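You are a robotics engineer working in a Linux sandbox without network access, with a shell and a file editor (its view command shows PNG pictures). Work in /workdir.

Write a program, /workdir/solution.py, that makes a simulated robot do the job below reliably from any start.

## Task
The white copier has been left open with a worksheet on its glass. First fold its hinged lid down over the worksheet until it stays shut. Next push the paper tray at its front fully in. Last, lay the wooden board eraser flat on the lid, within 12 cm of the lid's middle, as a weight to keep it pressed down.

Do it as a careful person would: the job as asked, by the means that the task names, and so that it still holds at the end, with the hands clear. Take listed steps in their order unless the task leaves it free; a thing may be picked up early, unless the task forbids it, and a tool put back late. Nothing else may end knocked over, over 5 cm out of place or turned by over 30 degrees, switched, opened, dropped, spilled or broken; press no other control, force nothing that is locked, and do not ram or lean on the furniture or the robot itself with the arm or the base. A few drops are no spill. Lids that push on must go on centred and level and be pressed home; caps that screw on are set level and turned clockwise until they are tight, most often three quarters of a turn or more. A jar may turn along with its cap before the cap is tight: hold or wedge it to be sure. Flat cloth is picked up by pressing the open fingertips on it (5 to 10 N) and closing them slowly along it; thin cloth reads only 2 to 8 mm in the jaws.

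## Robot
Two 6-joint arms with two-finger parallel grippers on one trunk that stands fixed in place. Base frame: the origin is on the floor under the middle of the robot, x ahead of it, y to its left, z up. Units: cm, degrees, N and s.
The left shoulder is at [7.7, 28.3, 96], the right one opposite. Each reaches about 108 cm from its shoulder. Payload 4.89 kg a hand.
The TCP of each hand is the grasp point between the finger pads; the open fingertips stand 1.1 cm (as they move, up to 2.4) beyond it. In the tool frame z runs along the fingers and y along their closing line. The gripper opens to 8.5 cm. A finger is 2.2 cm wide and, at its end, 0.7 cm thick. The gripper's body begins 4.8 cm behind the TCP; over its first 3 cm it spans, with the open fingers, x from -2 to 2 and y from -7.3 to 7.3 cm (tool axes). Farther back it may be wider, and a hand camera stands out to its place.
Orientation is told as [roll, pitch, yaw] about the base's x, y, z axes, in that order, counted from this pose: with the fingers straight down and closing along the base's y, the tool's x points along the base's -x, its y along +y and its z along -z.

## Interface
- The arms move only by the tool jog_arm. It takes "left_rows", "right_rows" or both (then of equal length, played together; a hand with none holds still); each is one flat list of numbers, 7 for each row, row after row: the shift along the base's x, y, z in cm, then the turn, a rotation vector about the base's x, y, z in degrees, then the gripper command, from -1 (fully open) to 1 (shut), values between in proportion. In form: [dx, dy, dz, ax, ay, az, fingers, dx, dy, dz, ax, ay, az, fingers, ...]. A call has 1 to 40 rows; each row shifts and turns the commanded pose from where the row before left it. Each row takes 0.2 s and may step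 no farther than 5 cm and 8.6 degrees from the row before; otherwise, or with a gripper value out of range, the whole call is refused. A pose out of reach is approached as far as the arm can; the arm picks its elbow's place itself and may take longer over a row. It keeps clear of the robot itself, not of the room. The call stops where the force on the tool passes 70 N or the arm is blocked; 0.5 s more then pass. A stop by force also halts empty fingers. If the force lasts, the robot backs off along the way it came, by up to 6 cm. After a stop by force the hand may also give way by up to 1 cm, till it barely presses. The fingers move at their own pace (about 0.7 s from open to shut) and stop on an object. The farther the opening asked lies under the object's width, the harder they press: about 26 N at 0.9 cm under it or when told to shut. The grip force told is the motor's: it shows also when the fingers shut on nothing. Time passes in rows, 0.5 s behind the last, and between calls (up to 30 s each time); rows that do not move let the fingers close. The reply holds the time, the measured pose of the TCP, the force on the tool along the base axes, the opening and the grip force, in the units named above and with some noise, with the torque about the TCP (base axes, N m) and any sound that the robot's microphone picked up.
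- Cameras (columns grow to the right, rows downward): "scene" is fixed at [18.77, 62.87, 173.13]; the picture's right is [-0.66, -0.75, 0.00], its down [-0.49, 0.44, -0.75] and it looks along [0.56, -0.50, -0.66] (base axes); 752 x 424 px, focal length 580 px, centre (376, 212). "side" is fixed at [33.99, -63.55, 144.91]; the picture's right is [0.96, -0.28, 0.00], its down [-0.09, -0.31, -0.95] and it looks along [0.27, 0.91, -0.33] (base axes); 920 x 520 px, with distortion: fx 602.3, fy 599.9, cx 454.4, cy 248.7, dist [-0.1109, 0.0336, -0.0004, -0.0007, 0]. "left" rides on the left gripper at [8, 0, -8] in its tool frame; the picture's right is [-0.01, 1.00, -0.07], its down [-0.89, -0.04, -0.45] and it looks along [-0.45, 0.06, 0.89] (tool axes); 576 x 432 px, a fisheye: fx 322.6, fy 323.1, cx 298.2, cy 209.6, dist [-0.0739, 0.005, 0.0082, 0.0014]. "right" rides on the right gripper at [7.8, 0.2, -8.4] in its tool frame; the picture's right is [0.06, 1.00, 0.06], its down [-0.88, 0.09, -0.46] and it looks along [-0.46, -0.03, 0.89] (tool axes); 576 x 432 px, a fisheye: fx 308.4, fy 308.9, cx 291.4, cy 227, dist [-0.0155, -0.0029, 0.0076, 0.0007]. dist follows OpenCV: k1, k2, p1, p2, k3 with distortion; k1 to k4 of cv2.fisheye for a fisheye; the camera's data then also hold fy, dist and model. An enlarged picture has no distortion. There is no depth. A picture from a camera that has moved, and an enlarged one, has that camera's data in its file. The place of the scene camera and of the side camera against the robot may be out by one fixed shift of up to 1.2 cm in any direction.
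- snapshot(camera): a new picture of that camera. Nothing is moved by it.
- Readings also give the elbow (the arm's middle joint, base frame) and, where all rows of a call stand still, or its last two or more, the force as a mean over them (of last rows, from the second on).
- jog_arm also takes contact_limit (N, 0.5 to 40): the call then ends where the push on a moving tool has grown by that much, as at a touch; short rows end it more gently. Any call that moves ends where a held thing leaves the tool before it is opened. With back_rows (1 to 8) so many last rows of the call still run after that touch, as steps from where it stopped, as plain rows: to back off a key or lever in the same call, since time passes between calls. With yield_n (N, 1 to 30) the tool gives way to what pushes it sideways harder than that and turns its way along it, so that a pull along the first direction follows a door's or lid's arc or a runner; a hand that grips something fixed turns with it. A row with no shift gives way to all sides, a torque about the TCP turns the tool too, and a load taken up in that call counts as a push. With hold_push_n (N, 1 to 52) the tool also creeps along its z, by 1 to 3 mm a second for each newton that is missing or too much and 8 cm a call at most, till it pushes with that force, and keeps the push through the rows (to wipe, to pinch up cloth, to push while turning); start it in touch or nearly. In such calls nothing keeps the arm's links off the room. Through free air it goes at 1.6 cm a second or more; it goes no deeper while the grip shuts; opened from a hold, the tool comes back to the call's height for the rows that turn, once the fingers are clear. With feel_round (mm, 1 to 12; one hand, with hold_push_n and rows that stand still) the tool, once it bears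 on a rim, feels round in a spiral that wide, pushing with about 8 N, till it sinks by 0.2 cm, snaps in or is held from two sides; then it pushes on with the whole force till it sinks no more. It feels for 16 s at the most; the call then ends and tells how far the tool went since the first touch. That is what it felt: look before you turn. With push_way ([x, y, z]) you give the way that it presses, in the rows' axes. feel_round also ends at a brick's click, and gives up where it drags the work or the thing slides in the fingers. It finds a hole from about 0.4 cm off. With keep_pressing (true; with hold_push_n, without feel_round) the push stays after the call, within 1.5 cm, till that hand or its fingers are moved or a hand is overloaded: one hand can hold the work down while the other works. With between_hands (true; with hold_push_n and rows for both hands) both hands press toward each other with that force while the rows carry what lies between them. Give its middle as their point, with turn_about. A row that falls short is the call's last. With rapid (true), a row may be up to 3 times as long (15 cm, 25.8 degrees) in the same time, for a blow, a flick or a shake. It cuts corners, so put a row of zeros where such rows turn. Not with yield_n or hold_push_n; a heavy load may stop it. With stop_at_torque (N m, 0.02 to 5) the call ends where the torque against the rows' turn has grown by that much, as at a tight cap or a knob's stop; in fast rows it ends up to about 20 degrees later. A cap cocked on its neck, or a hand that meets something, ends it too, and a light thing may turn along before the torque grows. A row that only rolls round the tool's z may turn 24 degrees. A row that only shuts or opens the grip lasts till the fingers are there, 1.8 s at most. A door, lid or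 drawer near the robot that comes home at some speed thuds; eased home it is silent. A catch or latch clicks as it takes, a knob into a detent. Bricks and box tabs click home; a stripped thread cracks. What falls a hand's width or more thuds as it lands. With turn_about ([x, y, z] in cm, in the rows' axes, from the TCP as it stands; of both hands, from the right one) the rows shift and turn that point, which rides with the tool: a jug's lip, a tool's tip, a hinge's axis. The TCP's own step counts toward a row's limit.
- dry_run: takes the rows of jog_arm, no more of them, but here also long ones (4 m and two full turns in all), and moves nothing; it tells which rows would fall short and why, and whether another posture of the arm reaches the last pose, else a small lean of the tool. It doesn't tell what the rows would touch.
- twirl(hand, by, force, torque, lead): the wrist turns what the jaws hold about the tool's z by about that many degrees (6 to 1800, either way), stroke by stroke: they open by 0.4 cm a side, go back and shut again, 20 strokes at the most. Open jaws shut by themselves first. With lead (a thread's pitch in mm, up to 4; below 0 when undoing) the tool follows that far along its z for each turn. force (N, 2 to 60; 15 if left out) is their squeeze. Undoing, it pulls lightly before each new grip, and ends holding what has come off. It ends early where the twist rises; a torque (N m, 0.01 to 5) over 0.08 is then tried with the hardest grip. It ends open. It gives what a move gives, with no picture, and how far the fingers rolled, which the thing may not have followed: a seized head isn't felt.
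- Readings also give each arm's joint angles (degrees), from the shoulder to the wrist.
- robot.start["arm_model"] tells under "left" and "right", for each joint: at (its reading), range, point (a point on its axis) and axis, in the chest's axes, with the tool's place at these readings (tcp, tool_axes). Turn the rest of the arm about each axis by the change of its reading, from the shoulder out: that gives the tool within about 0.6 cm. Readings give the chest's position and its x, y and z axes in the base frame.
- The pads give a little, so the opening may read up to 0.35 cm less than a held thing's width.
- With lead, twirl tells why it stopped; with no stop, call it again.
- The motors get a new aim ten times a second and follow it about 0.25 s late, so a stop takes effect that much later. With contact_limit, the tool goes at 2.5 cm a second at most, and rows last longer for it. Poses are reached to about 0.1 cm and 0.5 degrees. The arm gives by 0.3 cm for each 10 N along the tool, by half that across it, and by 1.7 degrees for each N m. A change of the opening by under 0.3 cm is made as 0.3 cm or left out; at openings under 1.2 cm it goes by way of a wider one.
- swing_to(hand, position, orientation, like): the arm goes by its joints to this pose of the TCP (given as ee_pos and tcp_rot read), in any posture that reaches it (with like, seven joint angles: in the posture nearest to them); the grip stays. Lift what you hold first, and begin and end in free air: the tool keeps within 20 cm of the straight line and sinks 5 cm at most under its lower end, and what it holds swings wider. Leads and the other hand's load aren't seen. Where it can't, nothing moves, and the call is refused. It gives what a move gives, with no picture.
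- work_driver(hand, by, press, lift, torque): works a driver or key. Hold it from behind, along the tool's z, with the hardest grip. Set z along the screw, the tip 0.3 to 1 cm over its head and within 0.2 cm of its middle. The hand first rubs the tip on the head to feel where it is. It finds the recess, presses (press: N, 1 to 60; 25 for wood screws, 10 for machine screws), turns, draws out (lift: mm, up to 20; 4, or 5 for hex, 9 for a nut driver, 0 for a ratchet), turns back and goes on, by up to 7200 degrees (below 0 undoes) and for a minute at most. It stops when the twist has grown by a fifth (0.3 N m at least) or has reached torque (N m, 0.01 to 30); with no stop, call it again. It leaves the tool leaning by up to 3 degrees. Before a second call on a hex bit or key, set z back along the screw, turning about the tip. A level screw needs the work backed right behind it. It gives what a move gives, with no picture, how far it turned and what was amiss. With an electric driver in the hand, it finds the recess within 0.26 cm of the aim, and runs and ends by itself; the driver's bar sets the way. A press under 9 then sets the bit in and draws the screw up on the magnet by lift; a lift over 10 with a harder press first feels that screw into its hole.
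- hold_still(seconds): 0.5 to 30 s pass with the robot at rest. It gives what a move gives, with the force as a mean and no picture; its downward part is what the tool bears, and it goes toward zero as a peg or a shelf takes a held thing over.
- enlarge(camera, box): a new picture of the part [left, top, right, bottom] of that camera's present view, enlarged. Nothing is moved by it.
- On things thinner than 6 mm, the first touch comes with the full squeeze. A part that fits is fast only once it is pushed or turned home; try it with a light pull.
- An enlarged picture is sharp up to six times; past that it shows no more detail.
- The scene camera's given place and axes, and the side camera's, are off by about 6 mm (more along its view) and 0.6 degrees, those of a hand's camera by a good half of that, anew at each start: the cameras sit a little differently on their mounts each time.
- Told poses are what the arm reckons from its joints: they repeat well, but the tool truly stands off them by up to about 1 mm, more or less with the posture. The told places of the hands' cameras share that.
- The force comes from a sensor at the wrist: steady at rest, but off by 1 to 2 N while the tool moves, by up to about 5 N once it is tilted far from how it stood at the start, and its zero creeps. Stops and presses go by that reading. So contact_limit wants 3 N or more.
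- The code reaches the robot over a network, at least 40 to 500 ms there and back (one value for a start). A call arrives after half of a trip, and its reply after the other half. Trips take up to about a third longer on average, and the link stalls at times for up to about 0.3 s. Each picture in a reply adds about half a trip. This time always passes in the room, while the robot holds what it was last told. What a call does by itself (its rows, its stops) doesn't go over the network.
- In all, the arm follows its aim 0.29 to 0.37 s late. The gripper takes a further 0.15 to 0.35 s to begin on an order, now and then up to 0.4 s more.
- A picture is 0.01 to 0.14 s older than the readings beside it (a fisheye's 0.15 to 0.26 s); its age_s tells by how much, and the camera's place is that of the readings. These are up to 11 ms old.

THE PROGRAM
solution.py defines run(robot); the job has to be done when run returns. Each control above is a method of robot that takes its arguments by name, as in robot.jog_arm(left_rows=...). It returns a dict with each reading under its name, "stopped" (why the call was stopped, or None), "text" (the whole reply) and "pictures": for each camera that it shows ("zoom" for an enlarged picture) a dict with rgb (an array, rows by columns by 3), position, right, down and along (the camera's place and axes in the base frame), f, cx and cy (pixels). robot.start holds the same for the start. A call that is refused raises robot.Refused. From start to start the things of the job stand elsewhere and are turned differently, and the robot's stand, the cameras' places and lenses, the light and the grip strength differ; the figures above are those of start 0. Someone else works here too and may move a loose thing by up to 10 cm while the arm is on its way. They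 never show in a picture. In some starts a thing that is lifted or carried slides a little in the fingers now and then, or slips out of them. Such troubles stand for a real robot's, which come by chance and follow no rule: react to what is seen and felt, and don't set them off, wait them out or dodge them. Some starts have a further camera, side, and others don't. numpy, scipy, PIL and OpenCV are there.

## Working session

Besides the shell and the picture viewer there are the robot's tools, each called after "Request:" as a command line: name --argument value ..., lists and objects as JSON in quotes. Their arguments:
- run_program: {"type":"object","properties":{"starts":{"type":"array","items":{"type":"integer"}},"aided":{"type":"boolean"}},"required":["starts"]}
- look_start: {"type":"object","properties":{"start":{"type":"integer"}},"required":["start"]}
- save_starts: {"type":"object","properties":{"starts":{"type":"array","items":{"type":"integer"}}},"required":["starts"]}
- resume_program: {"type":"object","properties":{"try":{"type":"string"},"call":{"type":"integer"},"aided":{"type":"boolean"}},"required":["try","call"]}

Start 0 reads:
t: 0.0
left_ee_pos: [34.86, 32.14, 130.64]
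left_tcp_rot: [0.1, 0.0, -0.1]
left_ft_force: [0.0, 0.0, 0.0]
left_moment: [0.0, 0.0, 0.0]
left_opening: 8.51
left_grasp_force: 0.1
left_joint angles: [-7.2, -22.8, 0.0, 82.7, 59.9, 90.1, -7.2]
left_elbow: [-10.31, 39.32, 135.2]
right_ee_pos: [38.5, -4.84, 135.65]
right_tcp_rot: [0.0, 0.0, 0.0]
right_ft_force: [0.0, 0.0, 0.0]
right_moment: [0.0, 0.0, 0.0]
right_opening: 8.51
right_grasp_force: 0.0
right_joint angles: [33.1, 6.5, 0.0, 50.0, 56.5, 90.0, 33.1]
right_elbow: [9.59, -38.79, 138.21]
chest position: [0.01, 0.0, 96.0]
chest axes: [[1.0, 0.0, 0.0], [0.0, 1.0, 0.0], [0.0, 0.0, 1.0]]
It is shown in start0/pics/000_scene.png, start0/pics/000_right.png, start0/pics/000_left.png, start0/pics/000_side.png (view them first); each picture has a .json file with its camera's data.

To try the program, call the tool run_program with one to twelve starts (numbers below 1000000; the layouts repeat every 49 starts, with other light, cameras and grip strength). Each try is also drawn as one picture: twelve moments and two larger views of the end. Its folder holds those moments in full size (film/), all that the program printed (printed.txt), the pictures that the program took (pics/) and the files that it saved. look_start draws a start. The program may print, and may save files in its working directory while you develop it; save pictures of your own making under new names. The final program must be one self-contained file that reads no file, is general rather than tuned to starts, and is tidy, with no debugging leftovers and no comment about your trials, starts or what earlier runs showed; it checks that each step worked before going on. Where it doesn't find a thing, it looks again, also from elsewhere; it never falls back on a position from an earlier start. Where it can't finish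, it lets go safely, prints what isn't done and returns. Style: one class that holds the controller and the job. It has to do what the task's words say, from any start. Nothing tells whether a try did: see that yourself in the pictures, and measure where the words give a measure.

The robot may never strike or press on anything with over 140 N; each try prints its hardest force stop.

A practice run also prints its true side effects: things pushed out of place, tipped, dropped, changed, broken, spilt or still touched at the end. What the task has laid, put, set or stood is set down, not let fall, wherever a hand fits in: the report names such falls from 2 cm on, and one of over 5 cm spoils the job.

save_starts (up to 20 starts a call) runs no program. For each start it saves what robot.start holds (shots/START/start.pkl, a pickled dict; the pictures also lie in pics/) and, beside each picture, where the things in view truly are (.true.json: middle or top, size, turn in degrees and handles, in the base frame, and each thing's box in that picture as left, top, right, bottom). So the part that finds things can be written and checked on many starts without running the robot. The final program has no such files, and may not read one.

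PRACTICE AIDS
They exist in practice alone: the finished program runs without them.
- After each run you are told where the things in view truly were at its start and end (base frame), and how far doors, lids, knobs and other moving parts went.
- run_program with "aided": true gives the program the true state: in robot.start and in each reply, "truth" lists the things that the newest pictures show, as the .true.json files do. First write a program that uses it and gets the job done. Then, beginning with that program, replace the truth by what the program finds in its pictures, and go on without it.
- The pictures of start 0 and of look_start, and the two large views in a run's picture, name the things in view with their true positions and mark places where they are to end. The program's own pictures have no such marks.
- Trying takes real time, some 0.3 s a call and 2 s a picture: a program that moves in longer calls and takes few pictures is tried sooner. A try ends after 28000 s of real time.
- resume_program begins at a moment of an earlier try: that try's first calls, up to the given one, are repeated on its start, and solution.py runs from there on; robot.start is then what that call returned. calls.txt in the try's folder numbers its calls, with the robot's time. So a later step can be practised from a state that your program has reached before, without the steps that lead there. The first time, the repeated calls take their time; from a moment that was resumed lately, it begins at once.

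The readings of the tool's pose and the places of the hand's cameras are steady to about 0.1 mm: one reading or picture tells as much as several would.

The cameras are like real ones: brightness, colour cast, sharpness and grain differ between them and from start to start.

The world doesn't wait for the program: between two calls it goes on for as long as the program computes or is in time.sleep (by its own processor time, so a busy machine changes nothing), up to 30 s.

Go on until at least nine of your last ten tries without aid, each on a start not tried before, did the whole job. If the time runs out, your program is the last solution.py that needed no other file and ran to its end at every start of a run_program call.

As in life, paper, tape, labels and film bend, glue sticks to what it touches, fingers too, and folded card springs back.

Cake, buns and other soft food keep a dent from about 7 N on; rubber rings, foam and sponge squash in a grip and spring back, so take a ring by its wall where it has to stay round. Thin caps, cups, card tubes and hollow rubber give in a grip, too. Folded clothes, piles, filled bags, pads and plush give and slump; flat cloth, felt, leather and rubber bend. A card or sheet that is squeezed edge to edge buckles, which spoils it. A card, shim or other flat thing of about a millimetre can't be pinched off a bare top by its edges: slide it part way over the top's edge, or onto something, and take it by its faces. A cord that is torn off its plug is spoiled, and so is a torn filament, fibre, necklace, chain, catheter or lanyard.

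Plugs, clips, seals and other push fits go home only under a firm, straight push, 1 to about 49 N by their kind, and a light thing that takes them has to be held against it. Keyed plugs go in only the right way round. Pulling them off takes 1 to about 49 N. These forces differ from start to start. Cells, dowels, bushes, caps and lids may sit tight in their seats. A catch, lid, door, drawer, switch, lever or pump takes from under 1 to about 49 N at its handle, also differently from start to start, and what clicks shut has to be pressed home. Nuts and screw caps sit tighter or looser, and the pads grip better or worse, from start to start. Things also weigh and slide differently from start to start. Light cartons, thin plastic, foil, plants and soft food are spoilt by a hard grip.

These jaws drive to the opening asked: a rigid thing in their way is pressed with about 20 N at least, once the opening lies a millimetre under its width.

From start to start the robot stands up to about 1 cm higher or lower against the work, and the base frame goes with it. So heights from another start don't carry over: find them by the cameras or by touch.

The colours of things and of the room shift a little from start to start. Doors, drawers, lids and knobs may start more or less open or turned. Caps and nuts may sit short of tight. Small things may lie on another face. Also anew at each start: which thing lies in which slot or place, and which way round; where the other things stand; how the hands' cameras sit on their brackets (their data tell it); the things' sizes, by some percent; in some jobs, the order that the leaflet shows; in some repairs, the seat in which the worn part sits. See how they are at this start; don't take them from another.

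```bash
cd /workdir && ls -laR . | head -60 && cat start0/pics/*.json
```

```text
.:
total 16
drwxr-xr-x  4 agent agent 4096 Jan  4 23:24 .
drwxr-xr-x 22 root  root  4096 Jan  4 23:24 ..
drwxr-xr-x  2 agent agent 4096 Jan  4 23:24 pics
drwxr-xr-x  3 agent agent 4096 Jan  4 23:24 start0

./pics:
total 8
drwxr-xr-x 2 agent agent 4096 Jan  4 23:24 .
drwxr-xr-x 4 agent agent 4096 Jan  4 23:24 ..

./start0:
total 12
drwxr-xr-x 3 agent agent 4096 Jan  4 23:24 .
drwxr-xr-x 4 agent agent 4096 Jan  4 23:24 ..
drwxr-xr-x 2 agent agent 4096 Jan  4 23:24 pics

./start0/pics:
total 1764
drwxr-xr-x 2 agent agent   4096 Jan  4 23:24 .
drwxr-xr-x 3 agent agent   4096 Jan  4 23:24 ..
-rw-r--r-- 1 agent agent    270 Jan  1  1970 000_left.json
-rw-r--r-- 1 agent agent 358283 Jan  1  1970 000_left.png
-rw-r--r-- 1 agent agent    273 Jan  1  1970 000_right.json
-rw-r--r-- 1 agent agent 336452 Jan  1  1970 000_right.png
-rw-r--r-- 1 agent agent    197 Jan  1  1970 000_scene.json
-rw-r--r-- 1 agent agent 381742 Jan  1  1970 000_scene.png
-rw-r--r-- 1 agent agent    277 Jan  1  1970 000_side.json
-rw-r--r-- 1 agent agent 693127 Jan  1  1970 000_side.png
{"position": [26.94, 32.14, 138.54], "right": [0.012, 0.9972, 0.0728], "down": [0.8922, -0.0436, 0.4496], "along": [0.4515, 0.0595, -0.8902], "f": 322.6, "cx": 298.2, "cy": 209.6, "fy": 323.1, "dist": [-0.0739, 0.005, 0.0082, 0.0014], "model": "fisheye", "age_s": 0.249}{"position": [30.7, -4.7, 144.14], "right": [-0.0655, 0.9958, -0.0637], "down": [0.8837, 0.0875, 0.4598], "along": [0.4635, -0.0261, -0.8857], "f": 308.4, "cx": 291.4, "cy": 227.0, "fy": 308.9, "dist": [-0.0155, -0.0029, 0.0076, 0.0007], "model": "fisheye", "age_s": 0.221}{"position": [18.77, 62.87, 173.13], "right": [-0.6607, -0.7506, 0.0], "down": [-0.4944, 0.4352, -0.7525], "along":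 [0.5648, -0.4972, -0.6586], "f": 580.2, "cx": 376.0, "cy": 212.0, "age_s": 0.026}{"position": [33.99, -63.55, 144.91], "right": [0.9594, -0.2821, 0.0], "down": [-0.0919, -0.3124, -0.9455], "along": [0.2667, 0.9071, -0.3256], "f": 602.3, "cx": 454.4, "cy": 248.7, "fy": 599.9, "dist": [-0.1109, 0.0336, -0.0004, -0.0007, 0], "model": "radial", "age_s": 0.021}
```

View /workdir/start0/pics/000_scene.png

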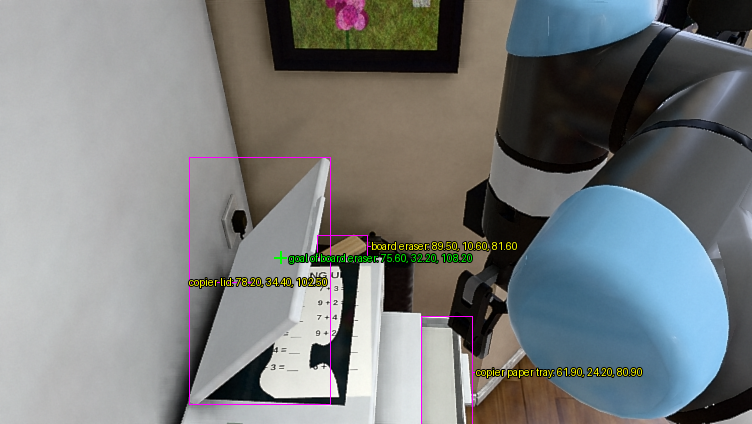

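View /workdir/start0/pics/000_side.png

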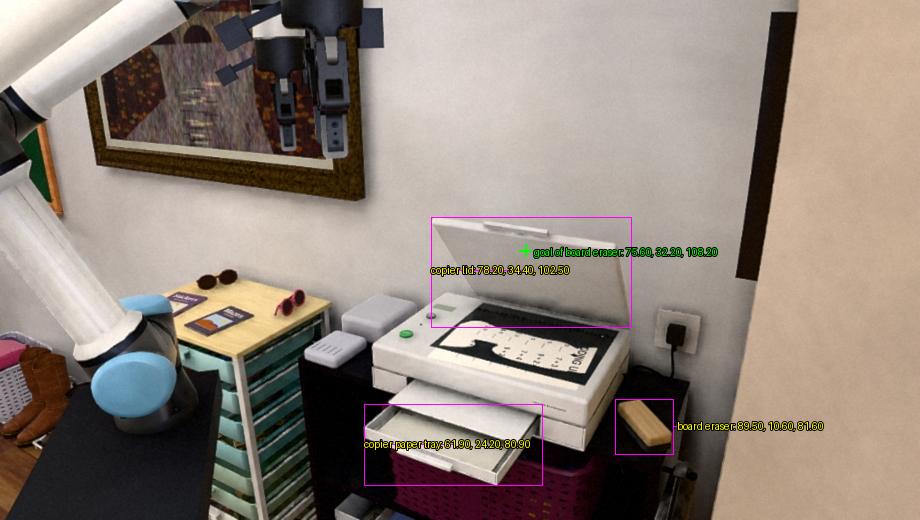

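View /workdir/start0/pics/000_left.png

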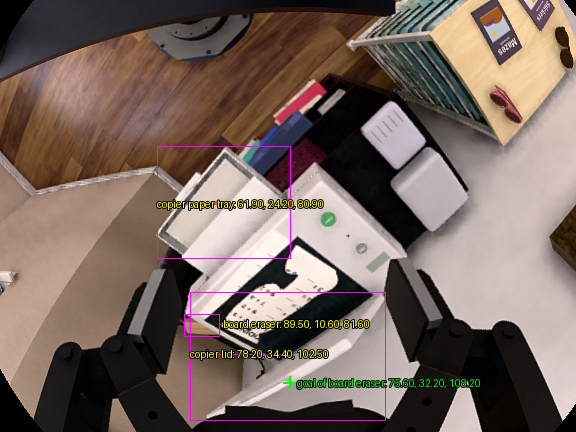

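View /workdir/start0/pics/000_right.png

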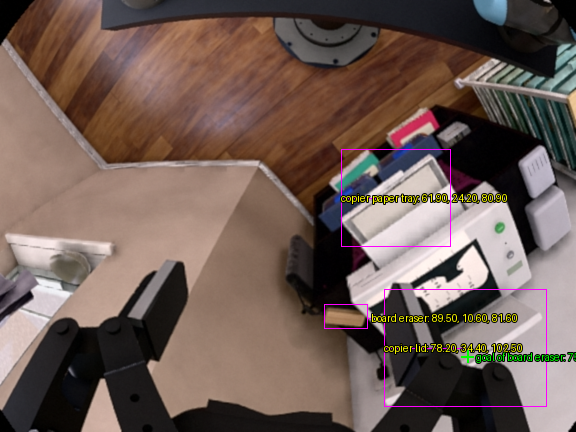

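Request:
save_starts --starts '[0,1,2,3,4,5,6,7,8,9,10,11,12,13,14,15,16,17,18,19]'

```text
shots/0: start.pkl, pics/000_scene.true.json, pics/000_right.true.json, pics/000_left.true.json, pics/000_side.true.json
shots/1: start.pkl, pics/000_scene.true.json, pics/000_right.true.json, pics/000_left.true.json, pics/000_side.true.json
shots/2: start.pkl, pics/000_scene.true.json, pics/000_right.true.json, pics/000_left.true.json, pics/000_side.true.json
shots/3: start.pkl, pics/000_scene.true.json, pics/000_right.true.json, pics/000_left.true.json, pics/000_side.true.json
shots/4: start.pkl, pics/000_scene.true.json, pics/000_right.true.json, pics/000_left.true.json, pics/000_side.true.json
shots/5: start.pkl, pics/000_scene.true.json, pics/000_right.true.json, pics/000_left.true.json, pics/000_side.true.json
shots/6: start.pkl, pics/000_scene.true.json, pics/000_right.true.json, pics/000_left.true.json, pics/000_side.true.json
shots/7: start.pkl, pics/000_scene.true.json, pics/000_right.true.json, pics/000_left.true.json, pics/000_side.true.json
shots/8: start.pkl, pics/000_scene.true.json, pics/000_right.true.json, pics/000_left.true.json, pics/000_side.true.json
shots/9: start.pkl, pics/000_scene.true.json, pics/000_right.true.json, pics/000_left.true.json, pics/000_side.true.json
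shots/10: start.pkl, pics/000_scene.true.json, pics/000_right.true.json, pics/000_left.true.json, pics/000_side.true.json
shots/11: start.pkl, pics/000_scene.true.json, pics/000_right.true.json, pics/000_left.true.json, pics/000_side.true.json
shots/12: start.pkl, pics/000_scene.true.json, pics/000_right.true.json, pics/000_left.true.json, pics/000_side.true.json
shots/13: start.pkl, pics/000_scene.true.json, pics/000_right.true.json, pics/000_left.true.json, pics/000_side.true.json
shots/14: start.pkl, pics/000_scene.true.json, pics/000_right.true.json, pics/000_left.true.json, pics/000_side.true.json
shots/15: start.pkl, pics/000_scene.true.json, pics/000_right.true.json, pics/000_left.true.json, pics/000_side.true.json
shots/16: start.pkl, pics/000_scene.true.json, pics/000_right.true.json, pics/000_left.true.json, pics/000_side.true.json
shots/17: start.pkl, pics/000_scene.true.json, pics/000_right.true.json, pics/000_left.true.json, pics/000_side.true.json
shots/18: start.pkl, pics/000_scene.true.json, pics/000_right.true.json, pics/000_left.true.json, pics/000_side.true.json
shots/19: start.pkl, pics/000_scene.true.json, pics/000_right.true.json, pics/000_left.true.json, pics/000_side.true.json
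```

```bash
cd /workdir && ls shots/0 shots/0/pics; cat shots/0/pics/*.true.json; python3 -c "
import pickle
d=pickle.load(open('shots/0/start.pkl','rb'))
for k,v in d.items():
    if k=='pictures':
        for c,p in v.items(): print(c,{a:(b if a!='rgb' else b.shape) for a,b in p.items()})
    else: print(k,':',v)
"; nproc; free -g; python3 -V; pip list 2>/dev/null
```

```text
shots/0:
pics
start.pkl

shots/0/pics:
000_left.json
000_left.png
000_left.true.json
000_right.json
000_right.png
000_right.true.json
000_scene.json
000_scene.png
000_scene.true.json
000_side.json
000_side.png
000_side.true.json
{"time_s": 0.0, "things": [{"name": "copier lid", "centre": [78.2, 34.4, 102.5], "handles": [[71.3, 27.9, 114.0]], "moves": "turns", "axis": [-0.71, 0.71, 0.0], "pivot": [82.2, 44.4, 92.1], "now": 50.0, "shut_open": [0.0, 80.0], "box": [190, 292, 385, 420]}, {"name": "copier paper tray", "centre": [61.9, 24.2, 80.9], "handles": [[50.9, 13.2, 81.5]], "moves": "slides", "axis": [-0.71, -0.71, 0.0], "now": 9.38, "shut_open": [0.0, 22.0], "box": [157, 146, 290, 258]}, {"name": "board eraser", "centre": [89.5, 10.6, 81.6], "size": [11.0, 4.6, 3.4], "yaw": -92.0, "tilt": 0, "foot_top_z": [79.9, 83.3], "box": [184, 314, 219, 336]}]}{"time_s": 0.0, "things": [{"name": "copier lid", "centre": [78.2, 34.4, 102.5], "handles": [[71.3, 27.9, 114.0]], "moves": "turns", "axis": [-0.71, 0.71, 0.0], "pivot": [82.2, 44.4, 92.1], "now": 50.0, "shut_open": [0.0, 80.0], "box": [384, 289, 546, 406]}, {"name": "copier paper tray", "centre": [61.9, 24.2, 80.9], "handles": [[50.9, 13.2, 81.5]], "moves": "slides", "axis": [-0.71, -0.71, 0.0], "now": 9.38, "shut_open": [0.0, 22.0], "box": [341, 149, 450, 246]}, {"name": "board eraser", "centre": [89.5, 10.6, 81.6], "size": [11.0, 4.6, 3.4], "yaw":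 -92.0, "tilt": 0, "foot_top_z": [79.9, 83.3], "box": [324, 304, 367, 328]}]}{"time_s": 0.0, "things": [{"name": "copier lid", "centre": [78.2, 34.4, 102.5], "handles": [[71.3, 27.9, 114.0]], "moves": "turns", "axis": [-0.71, 0.71, 0.0], "pivot": [82.2, 44.4, 92.1], "now": 50.0, "shut_open": [0.0, 80.0], "box": [189, 157, 330, 404]}, {"name": "copier paper tray", "centre": [61.9, 24.2, 80.9], "handles": [[50.9, 13.2, 81.5]], "moves": "slides", "axis": [-0.71, -0.71, 0.0], "now": 9.38, "shut_open": [0.0, 22.0], "box": [421, 316, 472, 424]}, {"name": "board eraser", "centre": [89.5, 10.6, 81.6], "size": [11.0, 4.6, 3.4], "yaw": -92.0, "tilt": 0, "foot_top_z": [79.9, 83.3], "box": [317, 235, 367, 257]}]}{"time_s": 0.0, "things": [{"name": "copier lid", "centre": [78.2, 34.4, 102.5], "handles": [[71.3, 27.9, 114.0]], "moves": "turns", "axis": [-0.71, 0.71, 0.0], "pivot": [82.2, 44.4, 92.1], "now": 50.0, "shut_open": [0.0, 80.0], "box": [431, 217, 631, 327]}, {"name": "copier paper tray", "centre": [61.9, 24.2, 80.9], "handles": [[50.9, 13.2, 81.5]], "moves": "slides", "axis": [-0.71, -0.71, 0.0], "now": 9.38, "shut_open": [0.0, 22.0], "box": [364, 404, 542, 485]}, {"name": "board eraser", "centre": [89.5, 10.6, 81.6], "size": [11.0, 4.6, 3.4], "yaw": -92.0, "tilt": 0, "foot_top_z": [79.9, 83.3], "box": [615, 399, 673, 454]}]}stopped : None
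text : t: 0.0
left_ee_pos: [34.86, 32.14, 130.64]
left_tcp_rot: [0.1, 0.0, -0.1]
left_ft_force: [0.0, 0.0, 0.0]
left_moment: [0.0, 0.0, 0.0]
left_opening: 8.51
left_grasp_force: 0.1
left_joint angles: [-7.2, -22.8, 0.0, 82.7, 59.9, 90.1, -7.2]
left_elbow: [-10.31, 39.32, 135.2]
right_ee_pos: [38.5, -4.84, 135.65]
right_tcp_rot: [0.0, 0.0, 0.0]
right_ft_force: [0.0, 0.0, 0.0]
right_moment: [0.0, 0.0, 0.0]
right_opening: 8.51
right_grasp_force: 0.0
right_joint angles: [33.1, 6.5, 0.0, 50.0, 56.5, 90.0, 33.1]
right_elbow: [9.59, -38.79, 138.21]
chest position: [0.01, 0.0, 96.0]
chest axes: [[1.0, 0.0, 0.0], [0.0, 1.0, 0.0], [0.0, 0.0, 1.0]]
t : 0.0
left_ee_pos : [34.86, 32.14, 130.64]
left_tcp_rot : [0.1, 0.0, -0.1]
left_ft_force : [0.0, 0.0, 0.0]
left_moment : [0.0, 0.0, 0.0]
left_opening : 8.51
left_grasp_force : 0.1
left_joint angles : [-7.2, -22.8, 0.0, 82.7, 59.9, 90.1, -7.2]
left_elbow : [-10.31, 39.32, 135.2]
right_ee_pos : [38.5, -4.84, 135.65]
right_tcp_rot : [0.0, 0.0, 0.0]
right_ft_force : [0.0, 0.0, 0.0]
right_moment : [0.0, 0.0, 0.0]
right_opening : 8.51
right_grasp_force : 0.0
right_joint angles : [33.1, 6.5, 0.0, 50.0, 56.5, 90.0, 33.1]
right_elbow : [9.59, -38.79, 138.21]
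chest position : [0.01, 0.0, 96.0]
chest axes : [[1.0, 0.0, 0.0], [0.0, 1.0, 0.0], [0.0, 0.0, 1.0]]
scene {'position': array([ 18.77,  62.87, 173.13]), 'right': array([-0.6607, -0.7506,  0.    ]), 'down': array([-0.4944,  0.4352, -0.7525]), 'along': array([ 0.5648, -0.4972, -0.6586]), 'f': 580.2, 'cx': 376.0, 'cy': 212.0, 'age_s': 0.026, 'rgb': (424, 752, 3)}
right {'position': array([ 30.7 ,  -4.7 , 144.14]), 'right': array([-0.0655,  0.9958, -0.0637]), 'down': array([0.8837, 0.0875, 0.4598]), 'along': array([ 0.4635, -0.0261, -0.8857]), 'f': 308.4, 'cx': 291.4, 'cy': 227.0, 'fy': 308.9, 'dist': array([-0.0155, -0.0029,  0.0076,  0.0007]), 'model': 'fisheye', 'age_s': 0.221, 'rgb': (432, 576, 3)}
left {'position': array([ 26.94,  32.14, 138.54]), 'right': array([0.012 , 0.9972, 0.0728]), 'down': array([ 0.8922, -0.0436,  0.4496]), 'along': array([ 0.4515,  0.0595, -0.8902]), 'f': 322.6, 'cx': 298.2, 'cy': 209.6, 'fy': 323.1, 'dist': array([-0.0739,  0.005 ,  0.0082,  0.0014]), 'model': 'fisheye', 'age_s': 0.249, 'rgb': (432, 576, 3)}
side {'position': array([ 33.99, -63.55, 144.91]), 'right': array([ 0.9594, -0.2821,  0.    ]), 'down': array([-0.0919, -0.3124, -0.9455]), 'along': array([ 0.2667,  0.9071, -0.3256]), 'f': 602.3, 'cx': 454.4, 'cy': 248.7, 'fy': 599.9, 'dist': array([-0.1109,  0.0336, -0.0004, -0.0007,  0.    ]), 'model': 'radial', 'age_s': 0.021, 'rgb': (520, 920, 3)}
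arm_model : {'left': {'at': [-7.16, -22.84, 0.0, 82.74, 59.93, 90.06, -7.23], 'range': [[-170.0, 170.0], [-95.0, 112.0], [0.0, 0.0], [2.0, 164.0], [-66.0, 273.0], [-170.0, 170.0], [-175.0, 175.0]], 'point': [[6.0, 42.0, 0.0], [7.72, 28.31, 0.0], [7.72, 28.31, 0.0], [-10.28, 39.25, 39.17], [23.37, 43.47, 58.83], [24.95, 30.87, 58.83], [34.87, 32.13, 48.83]], 'axis': [[0.0, 0.0, -1.0], [-0.1246, 0.9922, 0.0], [0.0, 0.0, 0.0], [-0.1246, 0.9922, 0.0], [0.1246, -0.9922, 0.0], [0.9922, 0.1246, 0.0005], [-0.0004, -0.0011, 1.0]], 'slides': [False, False, False, False, False, False, False], 'tcp': [34.88, 32.15, 34.63], 'tool_axes': [[-1.0, 0.0013, -0.0004], [0.0013, 1.0, 0.0011], [0.0004, 0.0011, -1.0]]}, 'right': {'at': [33.06, 6.47, 0.0, 50.03, 56.52, 90.01, 33.09], 'range': [[-170.0, 170.0], [-95.0, 112.0], [0.0, 0.0], [2.0, 164.0], [-66.0, 273.0], [-170.0, 170.0], [-175.0, 175.0]], 'point': [[6.0, -42.0, 0.0], [-1.53, -30.43, 0.0], [-1.53, -30.43, 0.0], [9.63, -38.8, 42.23], [37.03, -20.96, 63.86], [30.1, -10.32, 63.86], [38.49, -4.86, 53.86]], 'axis': [[0.0, 0.0, 1.0], [-0.5456, 0.8381, 0.0], [0.0, 0.0, 0.0], [-0.5456, 0.8381, 0.0], [0.5456, -0.8381, 0.0], [-0.8381, -0.5456, -0.0002], [0.0002, 0.0, -1.0]], 'slides': [False, False, False, False, False, False, False], 'tcp': [38.49, -4.86, 39.66], 'tool_axes': [[-1.0, 0.0004, -0.0002], [0.0004, 1.0, 0.0], [0.0002, 0.0, -1.0]]}}
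2
               total        used        free      shared  buff/cache   available
Mem:               3           0           3           0           0           3
Swap:              0           0           0
Python 3.13.15
```

Request:
save_starts --starts '[20,21,22,23,24,25,26,27,28,29,30,31,32,33,34,35]'

```text
shots/20: start.pkl, pics/000_scene.true.json, pics/000_right.true.json, pics/000_left.true.json, pics/000_side.true.json
shots/21: start.pkl, pics/000_scene.true.json, pics/000_right.true.json, pics/000_left.true.json, pics/000_side.true.json
shots/22: start.pkl, pics/000_scene.true.json, pics/000_right.true.json, pics/000_left.true.json, pics/000_side.true.json
shots/23: start.pkl, pics/000_scene.true.json, pics/000_right.true.json, pics/000_left.true.json, pics/000_side.true.json
shots/24: start.pkl, pics/000_scene.true.json, pics/000_right.true.json, pics/000_left.true.json, pics/000_side.true.json
shots/25: start.pkl, pics/000_scene.true.json, pics/000_right.true.json, pics/000_left.true.json, pics/000_side.true.json
shots/26: start.pkl, pics/000_scene.true.json, pics/000_right.true.json, pics/000_left.true.json, pics/000_side.true.json
shots/27: start.pkl, pics/000_scene.true.json, pics/000_right.true.json, pics/000_left.true.json, pics/000_side.true.json
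shots/28: start.pkl, pics/000_scene.true.json, pics/000_right.true.json, pics/000_left.true.json, pics/000_side.true.json
shots/29: start.pkl, pics/000_scene.true.json, pics/000_right.true.json, pics/000_left.true.json, pics/000_side.true.json
shots/30: start.pkl, pics/000_scene.true.json, pics/000_right.true.json, pics/000_left.true.json, pics/000_side.true.json
shots/31: start.pkl, pics/000_scene.true.json, pics/000_right.true.json, pics/000_left.true.json, pics/000_side.true.json
shots/32: start.pkl, pics/000_scene.true.json, pics/000_right.true.json, pics/000_left.true.json, pics/000_side.true.json
shots/33: start.pkl, pics/000_scene.true.json, pics/000_right.true.json, pics/000_left.true.json, pics/000_side.true.json
shots/34: start.pkl, pics/000_scene.true.json, pics/000_right.true.json, pics/000_left.true.json, pics/000_side.true.json
shots/35: start.pkl, pics/000_scene.true.json, pics/000_right.true.json, pics/000_left.true.json, pics/000_side.true.json
```

```bash
cd /workdir && cat > summ.py <<'E'
import json,glob,pickle,os,sys
import numpy as np
for s in sorted(int(x) for x in os.listdir('shots')):
    T={}
    vis={}
    for f in glob.glob(f'shots/{s}/pics/*.true.json'):
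        cam=f.split('_')[-1].split('.')[0]
        for t in json.load(open(f))['things']:
            T[t['name']]=t
            vis.setdefault(t['name'],[]).append(cam[:2])
    d=pickle.load(open(f'shots/{s}/start.pkl','rb'))
    l=T.get('copier lid');tr=T.get('copier paper tray');e=T.get('board eraser')
    print(s,list(d['pictures']),d['left_ee_pos'],d['right_ee_pos'],d['pictures']['scene']['position'])
    print('   lid',l and (l['centre'],l['handles'],l['axis'],l['pivot'],l['now'],l['shut_open']))
    print('   tray',tr and (tr['centre'],tr['handles'],tr['axis'],tr['now'],tr['shut_open']))
    print('   er',e and (e['centre'],e['size'],e['yaw'],e['tilt'],e['foot_top_z']),vis.get('board eraser'), [k for k in T if k not in('copier lid','copier paper tray','board eraser')])
E
python3 summ.py; python3 -c "import cv2,scipy,numpy;print(cv2.__version__,scipy.__version__,numpy.__version__)"; python3 -c "import torch"; python3 -c "import matplotlib"; python3 -c "import sklearn"; which gcc g++
```

```text
0 ['scene', 'right', 'left', 'side'] [34.86, 32.14, 130.64] [38.5, -4.84, 135.65] [ 18.77  62.87 173.13]
   lid ([78.2, 34.4, 102.5], [[71.3, 27.9, 114.0]], [-0.71, 0.71, 0.0], [82.2, 44.4, 92.1], 50.0, [0.0, 80.0])
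   tray ([61.9, 24.2, 80.9], [[50.9, 13.2, 81.5]], [-0.71, -0.71, 0.0], 9.38, [0.0, 22.0])
   er ([89.5, 10.6, 81.6], [11.0, 4.6, 3.4], -92.0, 0, [79.9, 83.3]) ['si', 'sc', 'ri', 'le'] []
1 ['scene', 'right', 'left', 'side'] [38.62, -3.73, 130.25] [29.7, -37.0, 137.6] [ 64.85  22.73 179.04]
   lid ([82.4, -30.0, 102.6], [[73.4, -30.7, 114.5]], [-0.11, 0.99, 0.0], [91.4, -24.8, 91.7], 52.5, [0.0, 80.0])
   tray ([62.3, -27.9, 80.5], [[46.8, -29.5, 81.1]], [-0.99, -0.11, 0.0], 10.0, [0.0, 22.0])
   er ([74.0, -55.8, 81.2], [11.0, 4.6, 3.4], 62.0, 0, [79.5, 82.9]) ['si', 'sc', 'ri', 'le'] []
2 ['scene', 'right', 'left', 'side'] [38.79, -0.36, 130.56] [35.85, -43.09, 130.49] [ 57.75  27.72 179.4 ]
   lid ([83.6, -32.9, 102.4], [[74.1, -33.8, 113.9]], [-0.12, 0.99, 0.0], [92.9, -27.6, 92.0], 50.0, [0.0, 80.0])
   tray ([64.3, -30.9, 80.8], [[48.9, -32.8, 81.4]], [-0.99, -0.12, 0.0], 9.52, [0.0, 22.0])
   er ([75.0, -59.0, 81.5], [11.0, 4.6, 3.4], 8.0, 0, [79.8, 83.2]) ['si', 'sc', 'ri', 'le'] []
3 ['scene', 'right', 'left', 'side'] [36.54, 30.25, 134.78] [38.01, -7.72, 131.49] [ 35.92  56.87 183.75]
   lid ([76.2, 32.2, 104.2], [[69.7, 26.6, 116.4]], [-0.67, 0.74, 0.0], [80.2, 41.4, 93.0], 54.5, [0.0, 80.0])
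   tray ([58.4, 21.8, 81.8], [[46.8, 11.5, 82.4]], [-0.74, -0.67, 0.0], 10.0, [0.0, 22.0])
   er ([84.4, 6.4, 82.5], [11.0, 4.6, 3.4], -122.0, 0, [80.8, 84.2]) ['si', 'sc', 'ri', 'le'] []
4 ['scene', 'right', 'left', 'side'] [38.67, -2.98, 132.78] [40.82, -38.38, 130.52] [ 46.52  22.26 183.25]
   lid ([85.4, -24.4, 102.4], [[75.9, -24.9, 113.9]], [-0.08, 1.0, 0.0], [95.0, -19.4, 92.0], 50.0, [0.0, 80.0])
   tray ([67.3, -21.6, 80.8], [[51.9, -22.8, 81.4]], [-1.0, -0.08, 0.0], 8.43, [0.0, 22.0])
   er ([83.1, -49.3, 81.5], [11.0, 4.6, 3.4], -38.0, 0, [79.8, 83.2]) ['si', 'sc', 'ri', 'le'] ['framed tulip picture']
5 ['scene', 'right', 'left', 'side'] [37.88, 8.33, 135.98] [40.07, -39.18, 130.4] [ 51.48  46.15 176.73]
   lid ([92.7, -18.6, 103.2], [[84.3, -18.9, 115.6]], [-0.07, 1.0, 0.0], [101.2, -13.8, 91.8], 55.7, [0.0, 80.0])
   tray ([72.5, -15.7, 80.6], [[57.0, -16.7, 81.2]], [-1.0, -0.07, 0.0], 9.51, [0.0, 22.0])
   er ([91.6, -43.6, 81.3], [11.0, 4.6, 3.4], 2.0, 0, [79.6, 83.0]) ['si', 'sc', 'ri', 'le'] ['framed tulip picture']
6 ['scene', 'right', 'left', 'side'] [34.51, 32.64, 131.36] [38.72, 0.77, 134.29] [ 34.29 -44.41 172.14]
   lid ([75.8, 38.8, 103.3], [[68.5, 32.7, 114.8]], [-0.66, 0.75, 0.0], [80.4, 48.6, 92.8], 50.0, [0.0, 80.0])
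   tray ([57.3, 28.1, 81.6], [[45.7, 17.8, 82.2]], [-0.75, -0.66, 0.0], 11.59, [0.0, 22.0])
   er ([89.6, 20.9, 82.3], [11.0, 4.6, 3.4], 26.0, 0, [80.6, 84.0]) ['si', 'sc', 'ri', 'le'] []
7 ['scene', 'right', 'left', 'side'] [38.61, -4.36, 131.33] [36.78, -42.34, 131.28] [ 55.86  24.98 180.78]
   lid ([82.7, -34.0, 103.8], [[74.0, -34.0, 115.9]], [-0.03, 1.0, 0.0], [91.8, -29.5, 92.8], 53.8, [0.0, 80.0])
   tray ([63.9, -30.3, 81.6], [[48.4, -30.7, 82.2]], [-1.0, -0.03, 0.0], 8.59, [0.0, 22.0])
   er ([78.0, -59.1, 82.3], [11.0, 4.6, 3.4], 75.0, 0, [80.6, 84.0]) ['si', 'sc', 'ri', 'le'] ['framed tulip picture']
8 ['scene', 'right', 'left', 'side'] [37.82, 8.79, 133.37] [32.7, -20.86, 136.33] [ 73.05  39.21 182.7 ]
   lid ([98.7, -11.7, 102.9], [[89.2, -12.2, 114.4]], [-0.08, 1.0, 0.0], [108.3, -6.7, 92.5], 50.0, [0.0, 80.0])
   tray ([79.0, -8.9, 81.3], [[63.6, -10.1, 81.9]], [-1.0, -0.08, 0.0], 10.0, [0.0, 22.0])
   er ([92.6, -36.8, 82.0], [11.0, 4.6, 3.4], -89.0, 0, [80.3, 83.7]) ['si', 'sc', 'ri', 'le'] []
9 ['scene', 'right', 'left', 'side'] [34.22, 18.27, 130.61] [34.69, -17.45, 133.78] [ 59.3   62.99 175.41]
   lid ([92.2, 5.7, 102.0], [[82.3, 4.9, 113.2]], [-0.11, 0.99, 0.0], [102.0, 11.0, 92.0], 47.8, [0.0, 80.0])
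   tray ([71.4, 7.7, 80.8], [[56.0, 6.0, 81.4]], [-0.99, -0.11, 0.0], 11.47, [0.0, 22.0])
   er ([94.4, -21.8, 81.5], [11.0, 4.6, 3.4], 7.0, 0, [79.8, 83.2]) ['si', 'sc', 'ri', 'le'] []
10 ['scene', 'right', 'left', 'side'] [38.32, 5.92, 130.97] [34.74, -32.32, 136.57] [ 65.92  44.93 174.48]
   lid ([97.2, -26.9, 103.8], [[88.9, -26.1, 116.2]], [0.07, 1.0, 0.0], [106.3, -23.2, 92.4], 55.7, [0.0, 80.0])
   tray ([78.1, -21.3, 81.2], [[62.6, -20.3, 81.8]], [-1.0, 0.07, 0.0], 8.97, [0.0, 22.0])
   er ([92.4, -52.0, 81.9], [11.0, 4.6, 3.4], 173.0, 0, [80.2, 83.6]) ['si', 'sc', 'ri', 'le'] []
11 ['scene', 'right', 'left', 'side'] [38.09, -7.46, 129.91] [38.99, -40.39, 129.88] [ 65.37  -9.38 193.03]
   lid ([77.3, -48.0, 101.8], [[67.8, -46.7, 113.3]], [0.1, 0.99, 0.0], [87.6, -44.8, 91.4], 50.0, [0.0, 80.0])
   tray ([56.8, -41.6, 80.2], [[41.4, -39.9, 80.8]], [-0.99, 0.1, 0.0], 11.63, [0.0, 22.0])
   er ([64.3, -69.4, 80.9], [11.0, 4.6, 3.4], 6.0, 0, [79.2, 82.6]) ['si', 'sc', 'ri', 'le'] []
12 ['scene', 'right', 'left', 'side'] [35.69, 31.28, 131.6] [38.11, -7.29, 131.57] [ 47.09 -45.91 181.11]
   lid ([81.1, 29.6, 103.8], [[74.4, 23.6, 115.6]], [-0.69, 0.72, 0.0], [85.1, 39.3, 93.0], 52.1, [0.0, 80.0])
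   tray ([62.7, 18.0, 81.8], [[51.5, 7.3, 82.4]], [-0.72, -0.69, 0.0], 11.64, [0.0, 22.0])
   er ([92.0, 9.5, 82.5], [11.0, 4.6, 3.4], 50.0, 0, [80.8, 84.2]) ['si', 'sc', 'ri', 'le'] []
13 ['scene', 'right', 'left', 'side'] [37.29, 10.74, 131.11] [36.32, -30.43, 135.83] [ 53.2  121.7  200.56]
   lid ([92.4, -11.1, 103.6], [[83.7, -11.9, 115.7]], [-0.11, 0.99, 0.0], [101.1, -5.9, 92.5], 53.7, [0.0, 80.0])
   tray ([72.5, -9.1, 81.3], [[57.1, -10.8, 81.9]], [-0.99, -0.11, 0.0], 9.49, [0.0, 22.0])
   er ([86.6, -37.6, 82.0], [11.0, 4.6, 3.4], 84.0, 0, [80.3, 83.7]) ['si', 'sc', 'ri', 'le'] []
14 ['scene', 'right', 'left', 'side'] [38.6, -3.89, 130.48] [29.58, -36.98, 135.76] [ -6.05 -85.05 170.49]
   lid ([73.0, -44.8, 103.1], [[64.5, -44.0, 115.3]], [0.06, 1.0, 0.0], [82.3, -41.1, 91.9], 54.5, [0.0, 80.0])
   tray ([53.1, -39.3, 80.7], [[37.6, -38.3, 81.3]], [-1.0, 0.06, 0.0], 10.0, [0.0, 22.0])
   er ([66.8, -67.5, 81.4], [11.0, 4.6, 3.4], -165.0, 0, [79.7, 83.1]) ['si', 'sc', 'ri', 'le'] []
15 ['scene', 'right', 'left', 'side'] [33.55, 19.51, 132.63] [36.36, -13.56, 130.42] [ 39.5   48.84 183.69]
   lid ([82.5, 22.1, 102.4], [[75.4, 15.7, 113.9]], [-0.69, 0.72, 0.0], [86.7, 32.0, 91.9], 50.0, [0.0, 80.0])
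   tray ([64.3, 10.5, 80.7], [[53.1, -0.2, 81.3]], [-0.72, -0.69, 0.0], 11.75, [0.0, 22.0])
   er ([90.5, -3.3, 81.4], [11.0, 4.6, 3.4], 12.0, 0, [79.7, 83.1]) ['si', 'sc', 'ri', 'le'] []
16 ['scene', 'right', 'left', 'side'] [38.78, 0.97, 130.35] [32.77, -34.34, 136.84] [ 57.94  31.47 180.46]
   lid ([92.8, -25.4, 101.9], [[82.9, -24.5, 113.2]], [0.06, 1.0, 0.0], [103.2, -21.7, 91.8], 48.3, [0.0, 80.0])
   tray ([74.9, -20.1, 80.6], [[59.5, -19.1, 81.2]], [-1.0, 0.06, 0.0], 9.03, [0.0, 22.0])
   er ([89.9, -51.0, 81.3], [11.0, 4.6, 3.4], -30.0, 0, [79.6, 83.0]) ['si', 'sc', 'ri', 'le'] []
17 ['scene', 'right', 'left', 'side'] [38.07, 7.44, 130.36] [37.7, -28.65, 137.01] [ 55.7   45.84 169.34]
   lid ([93.8, -20.0, 101.0], [[83.1, -19.6, 111.5]], [0.02, 1.0, 0.0], [104.8, -16.0, 91.7], 43.9, [0.0, 80.0])
   tray ([76.7, -15.5, 80.5], [[61.2, -15.3, 81.1]], [-1.0, 0.02, 0.0], 8.87, [0.0, 22.0])
   er ([87.7, -45.6, 81.2], [11.0, 4.6, 3.4], 147.0, 0, [79.5, 82.9]) ['si', 'sc', 'ri', 'le'] []
18 ['scene', 'right', 'left', 'side'] [33.06, 20.36, 131.29] [37.52, -9.83, 131.21] [ 56.35 -55.59 177.22]
   lid ([88.9, 23.0, 104.1], [[82.5, 17.9, 116.6]], [-0.65, 0.76, 0.0], [92.9, 31.9, 92.7], 56.3, [0.0, 80.0])
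   tray ([71.1, 13.6, 81.5], [[59.3, 3.5, 82.1]], [-0.76, -0.65, 0.0], 9.11, [0.0, 22.0])
   er ([96.1, -6.0, 82.2], [11.0, 4.6, 3.4], 56.0, 0, [80.5, 83.9]) ['si', 'sc', 'ri', 'le'] []
19 ['scene', 'right', 'left', 'side'] [38.03, -7.72, 131.01] [28.65, -37.77, 138.69] [-35.75 -76.35 188.88]
   lid ([79.4, -32.1, 103.8], [[71.1, -32.6, 116.2]], [-0.09, 1.0, 0.0], [87.9, -27.1, 92.4], 55.7, [0.0, 80.0])
   tray ([60.0, -29.6, 81.2], [[44.6, -31.0, 81.8]], [-1.0, -0.09, 0.0], 8.66, [0.0, 22.0])
   er ([72.4, -58.9, 81.9], [11.0, 4.6, 3.4], -164.0, 0, [80.2, 83.6]) ['si', 'sc', 'ri', 'le'] []
20 ['scene', 'right', 'left', 'side'] [38.51, 4.7, 129.86] [39.72, -25.9, 129.79] [  6.61 -62.68 160.01]
   lid ([95.4, -16.5, 102.4], [[86.6, -16.3, 114.5]], [-0.01, 1.0, 0.0], [104.5, -12.1, 91.3], 53.9, [0.0, 80.0])
   tray ([76.9, -12.4, 80.1], [[61.4, -12.6, 80.7]], [-1.0, -0.01, 0.0], 8.38, [0.0, 22.0])
   er ([87.9, -40.1, 80.8], [11.0, 4.6, 3.4], 167.0, 0, [79.1, 82.5]) ['si', 'sc', 'ri', 'le'] []
21 ['scene', 'right', 'left', 'side'] [34.26, 18.27, 129.81] [37.74, -8.96, 129.74] [ 25.63 -69.71 158.17]
   lid ([81.6, 17.8, 101.3], [[73.7, 11.7, 112.4]], [-0.63, 0.78, 0.0], [87.0, 27.7, 91.2], 47.6, [0.0, 80.0])
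   tray ([64.2, 9.2, 80.1], [[52.2, -0.6, 80.6]], [-0.78, -0.63, 0.0], 10.0, [0.0, 22.0])
   er ([98.4, -0.7, 80.7], [11.0, 4.6, 3.4], -50.0, 0, [79.0, 82.4]) ['si', 'sc', 'ri', 'le'] []
22 ['scene', 'right', 'left', 'side'] [38.8, -1.42, 131.44] [28.3, -37.96, 138.43] [ -1.59 -64.19 182.19]
   lid ([72.5, -32.0, 102.9], [[62.6, -31.0, 114.0]], [0.07, 1.0, 0.0], [83.2, -28.5, 92.9], 47.6, [0.0, 80.0])
   tray ([55.3, -26.5, 81.7], [[39.9, -25.3, 82.3]], [-1.0, 0.07, 0.0], 8.6, [0.0, 22.0])
   er ([68.1, -55.1, 82.4], [11.0, 4.6, 3.4], -12.0, 0, [80.7, 84.1]) ['si', 'sc', 'ri', 'le'] ['framed tulip picture']
23 ['scene', 'right', 'left', 'side'] [38.78, 1.9, 130.94] [37.17, -29.51, 134.86] [ 64.28  30.16 184.31]
   lid ([92.8, -20.6, 103.2], [[83.6, -20.6, 115.0]], [-0.03, 1.0, 0.0], [102.2, -16.1, 92.4], 51.9, [0.0, 80.0])
   tray ([73.9, -16.9, 81.2], [[58.4, -17.4, 81.8]], [-1.0, -0.03, 0.0], 9.05, [0.0, 22.0])
   er ([87.3, -47.4, 81.9], [11.0, 4.6, 3.4], 7.0, 0, [80.2, 83.6]) ['si', 'sc', 'ri', 'le'] []
24 ['scene', 'right', 'left', 'side'] [35.49, 15.75, 131.4] [36.27, -13.74, 137.31] [ 56.5   49.13 177.22]
   lid ([92.9, -1.1, 102.9], [[83.0, -1.0, 114.1]], [-0.01, 1.0, 0.0], [103.2, 3.3, 92.9], 47.8, [0.0, 80.0])
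   tray ([73.1, 2.9, 81.7], [[57.6, 2.7, 82.3]], [-1.0, -0.01, 0.0], 10.78, [0.0, 22.0])
   er ([85.5, -25.5, 82.4], [11.0, 4.6, 3.4], 44.0, 0, [80.7, 84.1]) ['si', 'sc', 'ri', 'le'] []
25 ['scene', 'right', 'left', 'side'] [38.11, -7.41, 131.38] [31.2, -35.84, 136.95] [-15.52 -77.21 209.94]
   lid ([79.6, -36.2, 102.2], [[69.0, -35.3, 112.7]], [0.05, 1.0, 0.0], [90.8, -32.5, 92.8], 44.1, [0.0, 80.0])
   tray ([61.0, -30.9, 81.7], [[45.5, -30.1, 82.2]], [-1.0, 0.05, 0.0], 10.55, [0.0, 22.0])
   er ([77.2, -61.4, 82.3], [11.0, 4.6, 3.4], 105.0, 0, [80.6, 84.0]) ['si', 'sc', 'ri', 'le'] []
26 ['scene', 'right', 'left', 'side'] [38.26, -6.93, 133.02] [25.95, -39.7, 139.4] [-13.62 -77.92 155.97]
   lid ([80.0, -39.2, 101.9], [[69.5, -39.2, 112.5]], [-0.03, 1.0, 0.0], [90.7, -34.6, 92.4], 44.8, [0.0, 80.0])
   tray ([60.2, -35.4, 81.2], [[44.7, -35.8, 81.8]], [-1.0, -0.03, 0.0], 11.27, [0.0, 22.0])
   er ([74.8, -62.2, 81.9], [11.0, 4.6, 3.4], 23.0, 0, [80.2, 83.6]) ['si', 'sc', 'ri', 'le'] []
27 ['scene', 'right', 'left', 'side'] [33.57, 19.54, 130.48] [38.49, -4.23, 130.46] [ 38.5  -62.15 154.12]
   lid ([81.8, 30.0, 103.2], [[75.6, 24.1, 115.4]], [-0.71, 0.7, 0.0], [85.1, 39.4, 91.9], 54.8, [0.0, 80.0])
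   tray ([63.8, 17.9, 80.7], [[52.9, 6.9, 81.3]], [-0.7, -0.71, 0.0], 10.98, [0.0, 22.0])
   er ([91.5, 4.8, 81.4], [11.0, 4.6, 3.4], -171.0, 0, [79.7, 83.1]) ['si', 'sc', 'ri', 'le'] []
28 ['scene', 'right', 'left', 'side'] [33.97, 18.75, 134.82] [38.42, -5.32, 130.12] [ 36.41 -61.01 165.99]
   lid ([80.0, 26.1, 102.9], [[73.4, 21.0, 115.3]], [-0.63, 0.77, 0.0], [84.1, 35.0, 91.6], 55.6, [0.0, 80.0])
   tray ([61.5, 16.4, 80.4], [[49.5, 6.6, 81.0]], [-0.77, -0.63, 0.0], 10.0, [0.0, 22.0])
   er ([93.0, 2.3, 81.1], [11.0, 4.6, 3.4], 78.0, 0, [79.4, 82.8]) ['si', 'sc', 'ri', 'le'] []
29 ['scene', 'right', 'left', 'side'] [32.87, 20.62, 130.56] [38.46, -5.29, 134.22] [ 11.08 -84.57 179.09]
   lid ([79.0, 25.3, 101.5], [[71.3, 18.2, 112.2]], [-0.69, 0.72, 0.0], [83.8, 35.9, 92.0], 45.0, [0.0, 80.0])
   tray ([63.7, 16.5, 80.8], [[52.5, 5.7, 81.4]], [-0.72, -0.69, 0.0], 8.64, [0.0, 22.0])
   er ([91.0, 2.7, 81.5], [11.0, 4.6, 3.4], 82.0, 0, [79.8, 83.2]) ['si', 'sc', 'ri', 'le'] []
30 ['scene', 'right', 'left', 'side'] [37.58, 9.79, 136.78] [35.93, -30.98, 131.32] [ 71.26 -21.77 202.89]
   lid ([92.6, -16.1, 102.9], [[82.7, -16.5, 114.1]], [-0.07, 1.0, 0.0], [102.5, -11.1, 92.8], 48.3, [0.0, 80.0])
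   tray ([73.3, -13.1, 81.6], [[57.8, -14.2, 82.2]], [-1.0, -0.07, 0.0], 10.0, [0.0, 22.0])
   er ([88.5, -39.0, 82.3], [11.0, 4.6, 3.4], 13.0, 0, [80.6, 84.0]) ['si', 'sc', 'ri', 'le'] []
31 ['scene', 'right', 'left', 'side'] [38.65, -3.21, 130.21] [32.29, -34.78, 133.77] [ 13.79 -78.5  176.22]
   lid ([79.3, -29.1, 101.4], [[69.1, -30.1, 112.2]], [-0.12, 0.99, 0.0], [89.3, -23.6, 91.6], 46.1, [0.0, 80.0])
   tray ([61.7, -26.9, 80.5], [[46.3, -28.7, 81.0]], [-0.99, -0.12, 0.0], 8.53, [0.0, 22.0])
   er ([73.4, -55.6, 81.1], [11.0, 4.6, 3.4], 13.0, 0, [79.4, 82.8]) ['si', 'sc', 'ri', 'le'] []
32 ['scene', 'right', 'left', 'side'] [38.67, 3.38, 130.77] [34.82, -32.14, 133.95] [ 86.72  38.95 179.36]
   lid ([105.2, -25.6, 103.5], [[96.8, -24.7, 115.8]], [0.08, 1.0, 0.0], [114.4, -22.0, 92.2], 55.2, [0.0, 80.0])
   tray ([85.7, -19.8, 81.0], [[70.2, -18.7, 81.6]], [-1.0, 0.08, 0.0], 9.5, [0.0, 22.0])
   er ([98.7, -49.2, 81.7], [11.0, 4.6, 3.4], 2.0, 0, [80.0, 83.4]) ['si', 'sc', 'ri', 'le'] []
33 ['scene', 'right', 'left', 'side'] [34.82, 17.17, 130.07] [37.41, -10.39, 132.67] [ 12.33  57.13 164.94]
   lid ([81.3, 23.2, 100.9], [[73.7, 15.7, 111.4]], [-0.72, 0.69, 0.0], [85.8, 34.0, 91.5], 44.3, [0.0, 80.0])
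   tray ([64.3, 11.7, 80.3], [[53.5, 0.5, 80.9]], [-0.69, -0.72, 0.0], 11.69, [0.0, 22.0])
   er ([96.4, 1.3, 81.0], [11.0, 4.6, 3.4], 50.0, 0, [79.3, 82.7]) ['si', 'sc', 'ri', 'le'] []
34 ['scene', 'right', 'left', 'side'] [38.49, -4.93, 133.83] [34.18, -32.82, 133.41] [ 53.15  26.   179.08]
   lid ([81.0, -28.1, 102.4], [[72.4, -28.6, 114.6]], [-0.09, 1.0, 0.0], [89.7, -23.1, 91.3], 54.4, [0.0, 80.0])
   tray ([60.5, -25.6, 80.1], [[45.1, -27.0, 80.7]], [-1.0, -0.09, 0.0], 10.0, [0.0, 22.0])
   er ([75.2, -51.9, 80.8], [11.0, 4.6, 3.4], 15.0, 0, [79.1, 82.5]) ['si', 'sc', 'ri', 'le'] []
35 ['scene', 'right', 'left', 'side'] [28.15, 38.17, 137.88] [38.74, -0.49, 131.56] [ 40.26 -48.99 161.63]
   lid ([85.8, 50.2, 103.5], [[78.5, 44.1, 115.0]], [-0.66, 0.75, 0.0], [90.4, 59.9, 93.1], 50.0, [0.0, 80.0])
   tray ([69.4, 41.4, 81.9], [[57.8, 31.2, 82.5]], [-0.75, -0.66, 0.0], 8.7, [0.0, 22.0])
   er ([96.9, 29.6, 82.6], [11.0, 4.6, 3.4], 56.0, 0, [80.9, 84.3]) ['si', 'sc', 'ri', 'le'] []
4.12.0 1.16.1 2.3.5Traceback (most recent call last):
  File "<string>", line 1, in <module>
    import torch
ModuleNotFoundError: No module named 'torch'
Traceback (most recent call last):
  File "<string>", line 1, in <module>
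    import matplotlib
ModuleNotFoundError: No module named 'matplotlib'
Traceback (most recent call last):
  File "<string>", line 1, in <module>
    import sklearn
ModuleNotFoundError: No module named 'sklearn'
which: no gcc in (/usr/local/sbin:/usr/local/bin:/usr/sbin:/usr/bin:/sbin:/bin)
which: no g++ in (/usr/local/sbin:/usr/local/bin:/usr/sbin:/usr/bin:/sbin:/bin)
```

```bash
cd /workdir && mkdir -p v && cat > mont.py <<'E'
import sys,pickle,numpy as np,cv2
def mont(ims,cols,out,scale=1.0):
    h=max(i.shape[0] for i in ims);w=max(i.shape[1] for i in ims)
    rows=(len(ims)+cols-1)//cols
    M=np.zeros((rows*h,cols*w,3),np.uint8)
    for k,i in enumerate(ims):
        M[k//cols*h:k//cols*h+i.shape[0],k%cols*w:k%cols*w+i.shape[1]]=i
    if scale!=1: M=cv2.resize(M,None,fx=scale,fy=scale,interpolation=cv2.INTER_AREA)
    cv2.imwrite(out,M[...,::-1])
if __name__=='__main__':
    cam=sys.argv[1]; ims=[]
    for s in sys.argv[3:]:
        d=pickle.load(open(f'shots/{s}/start.pkl','rb'))
        im=d['pictures'][cam]['rgb'].copy()
        cv2.putText(im,s,(5,25),0,0.8,(255,255,0),2); ims.append(im)
    mont(ims,3,sys.argv[2])
E
python3 mont.py scene v/a.png 1 2 3 4 5 6 8 11 13 14 19 21; python3 mont.py right v/b.png 1 2 3 4 5 6 8 11 13; python3 mont.py left v/c.png 1 2 3 4 5 6 8 11 13; python3 mont.py side v/d.png 1 2 3 4 5 6 8 11 13
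```

```text
(no output)
```

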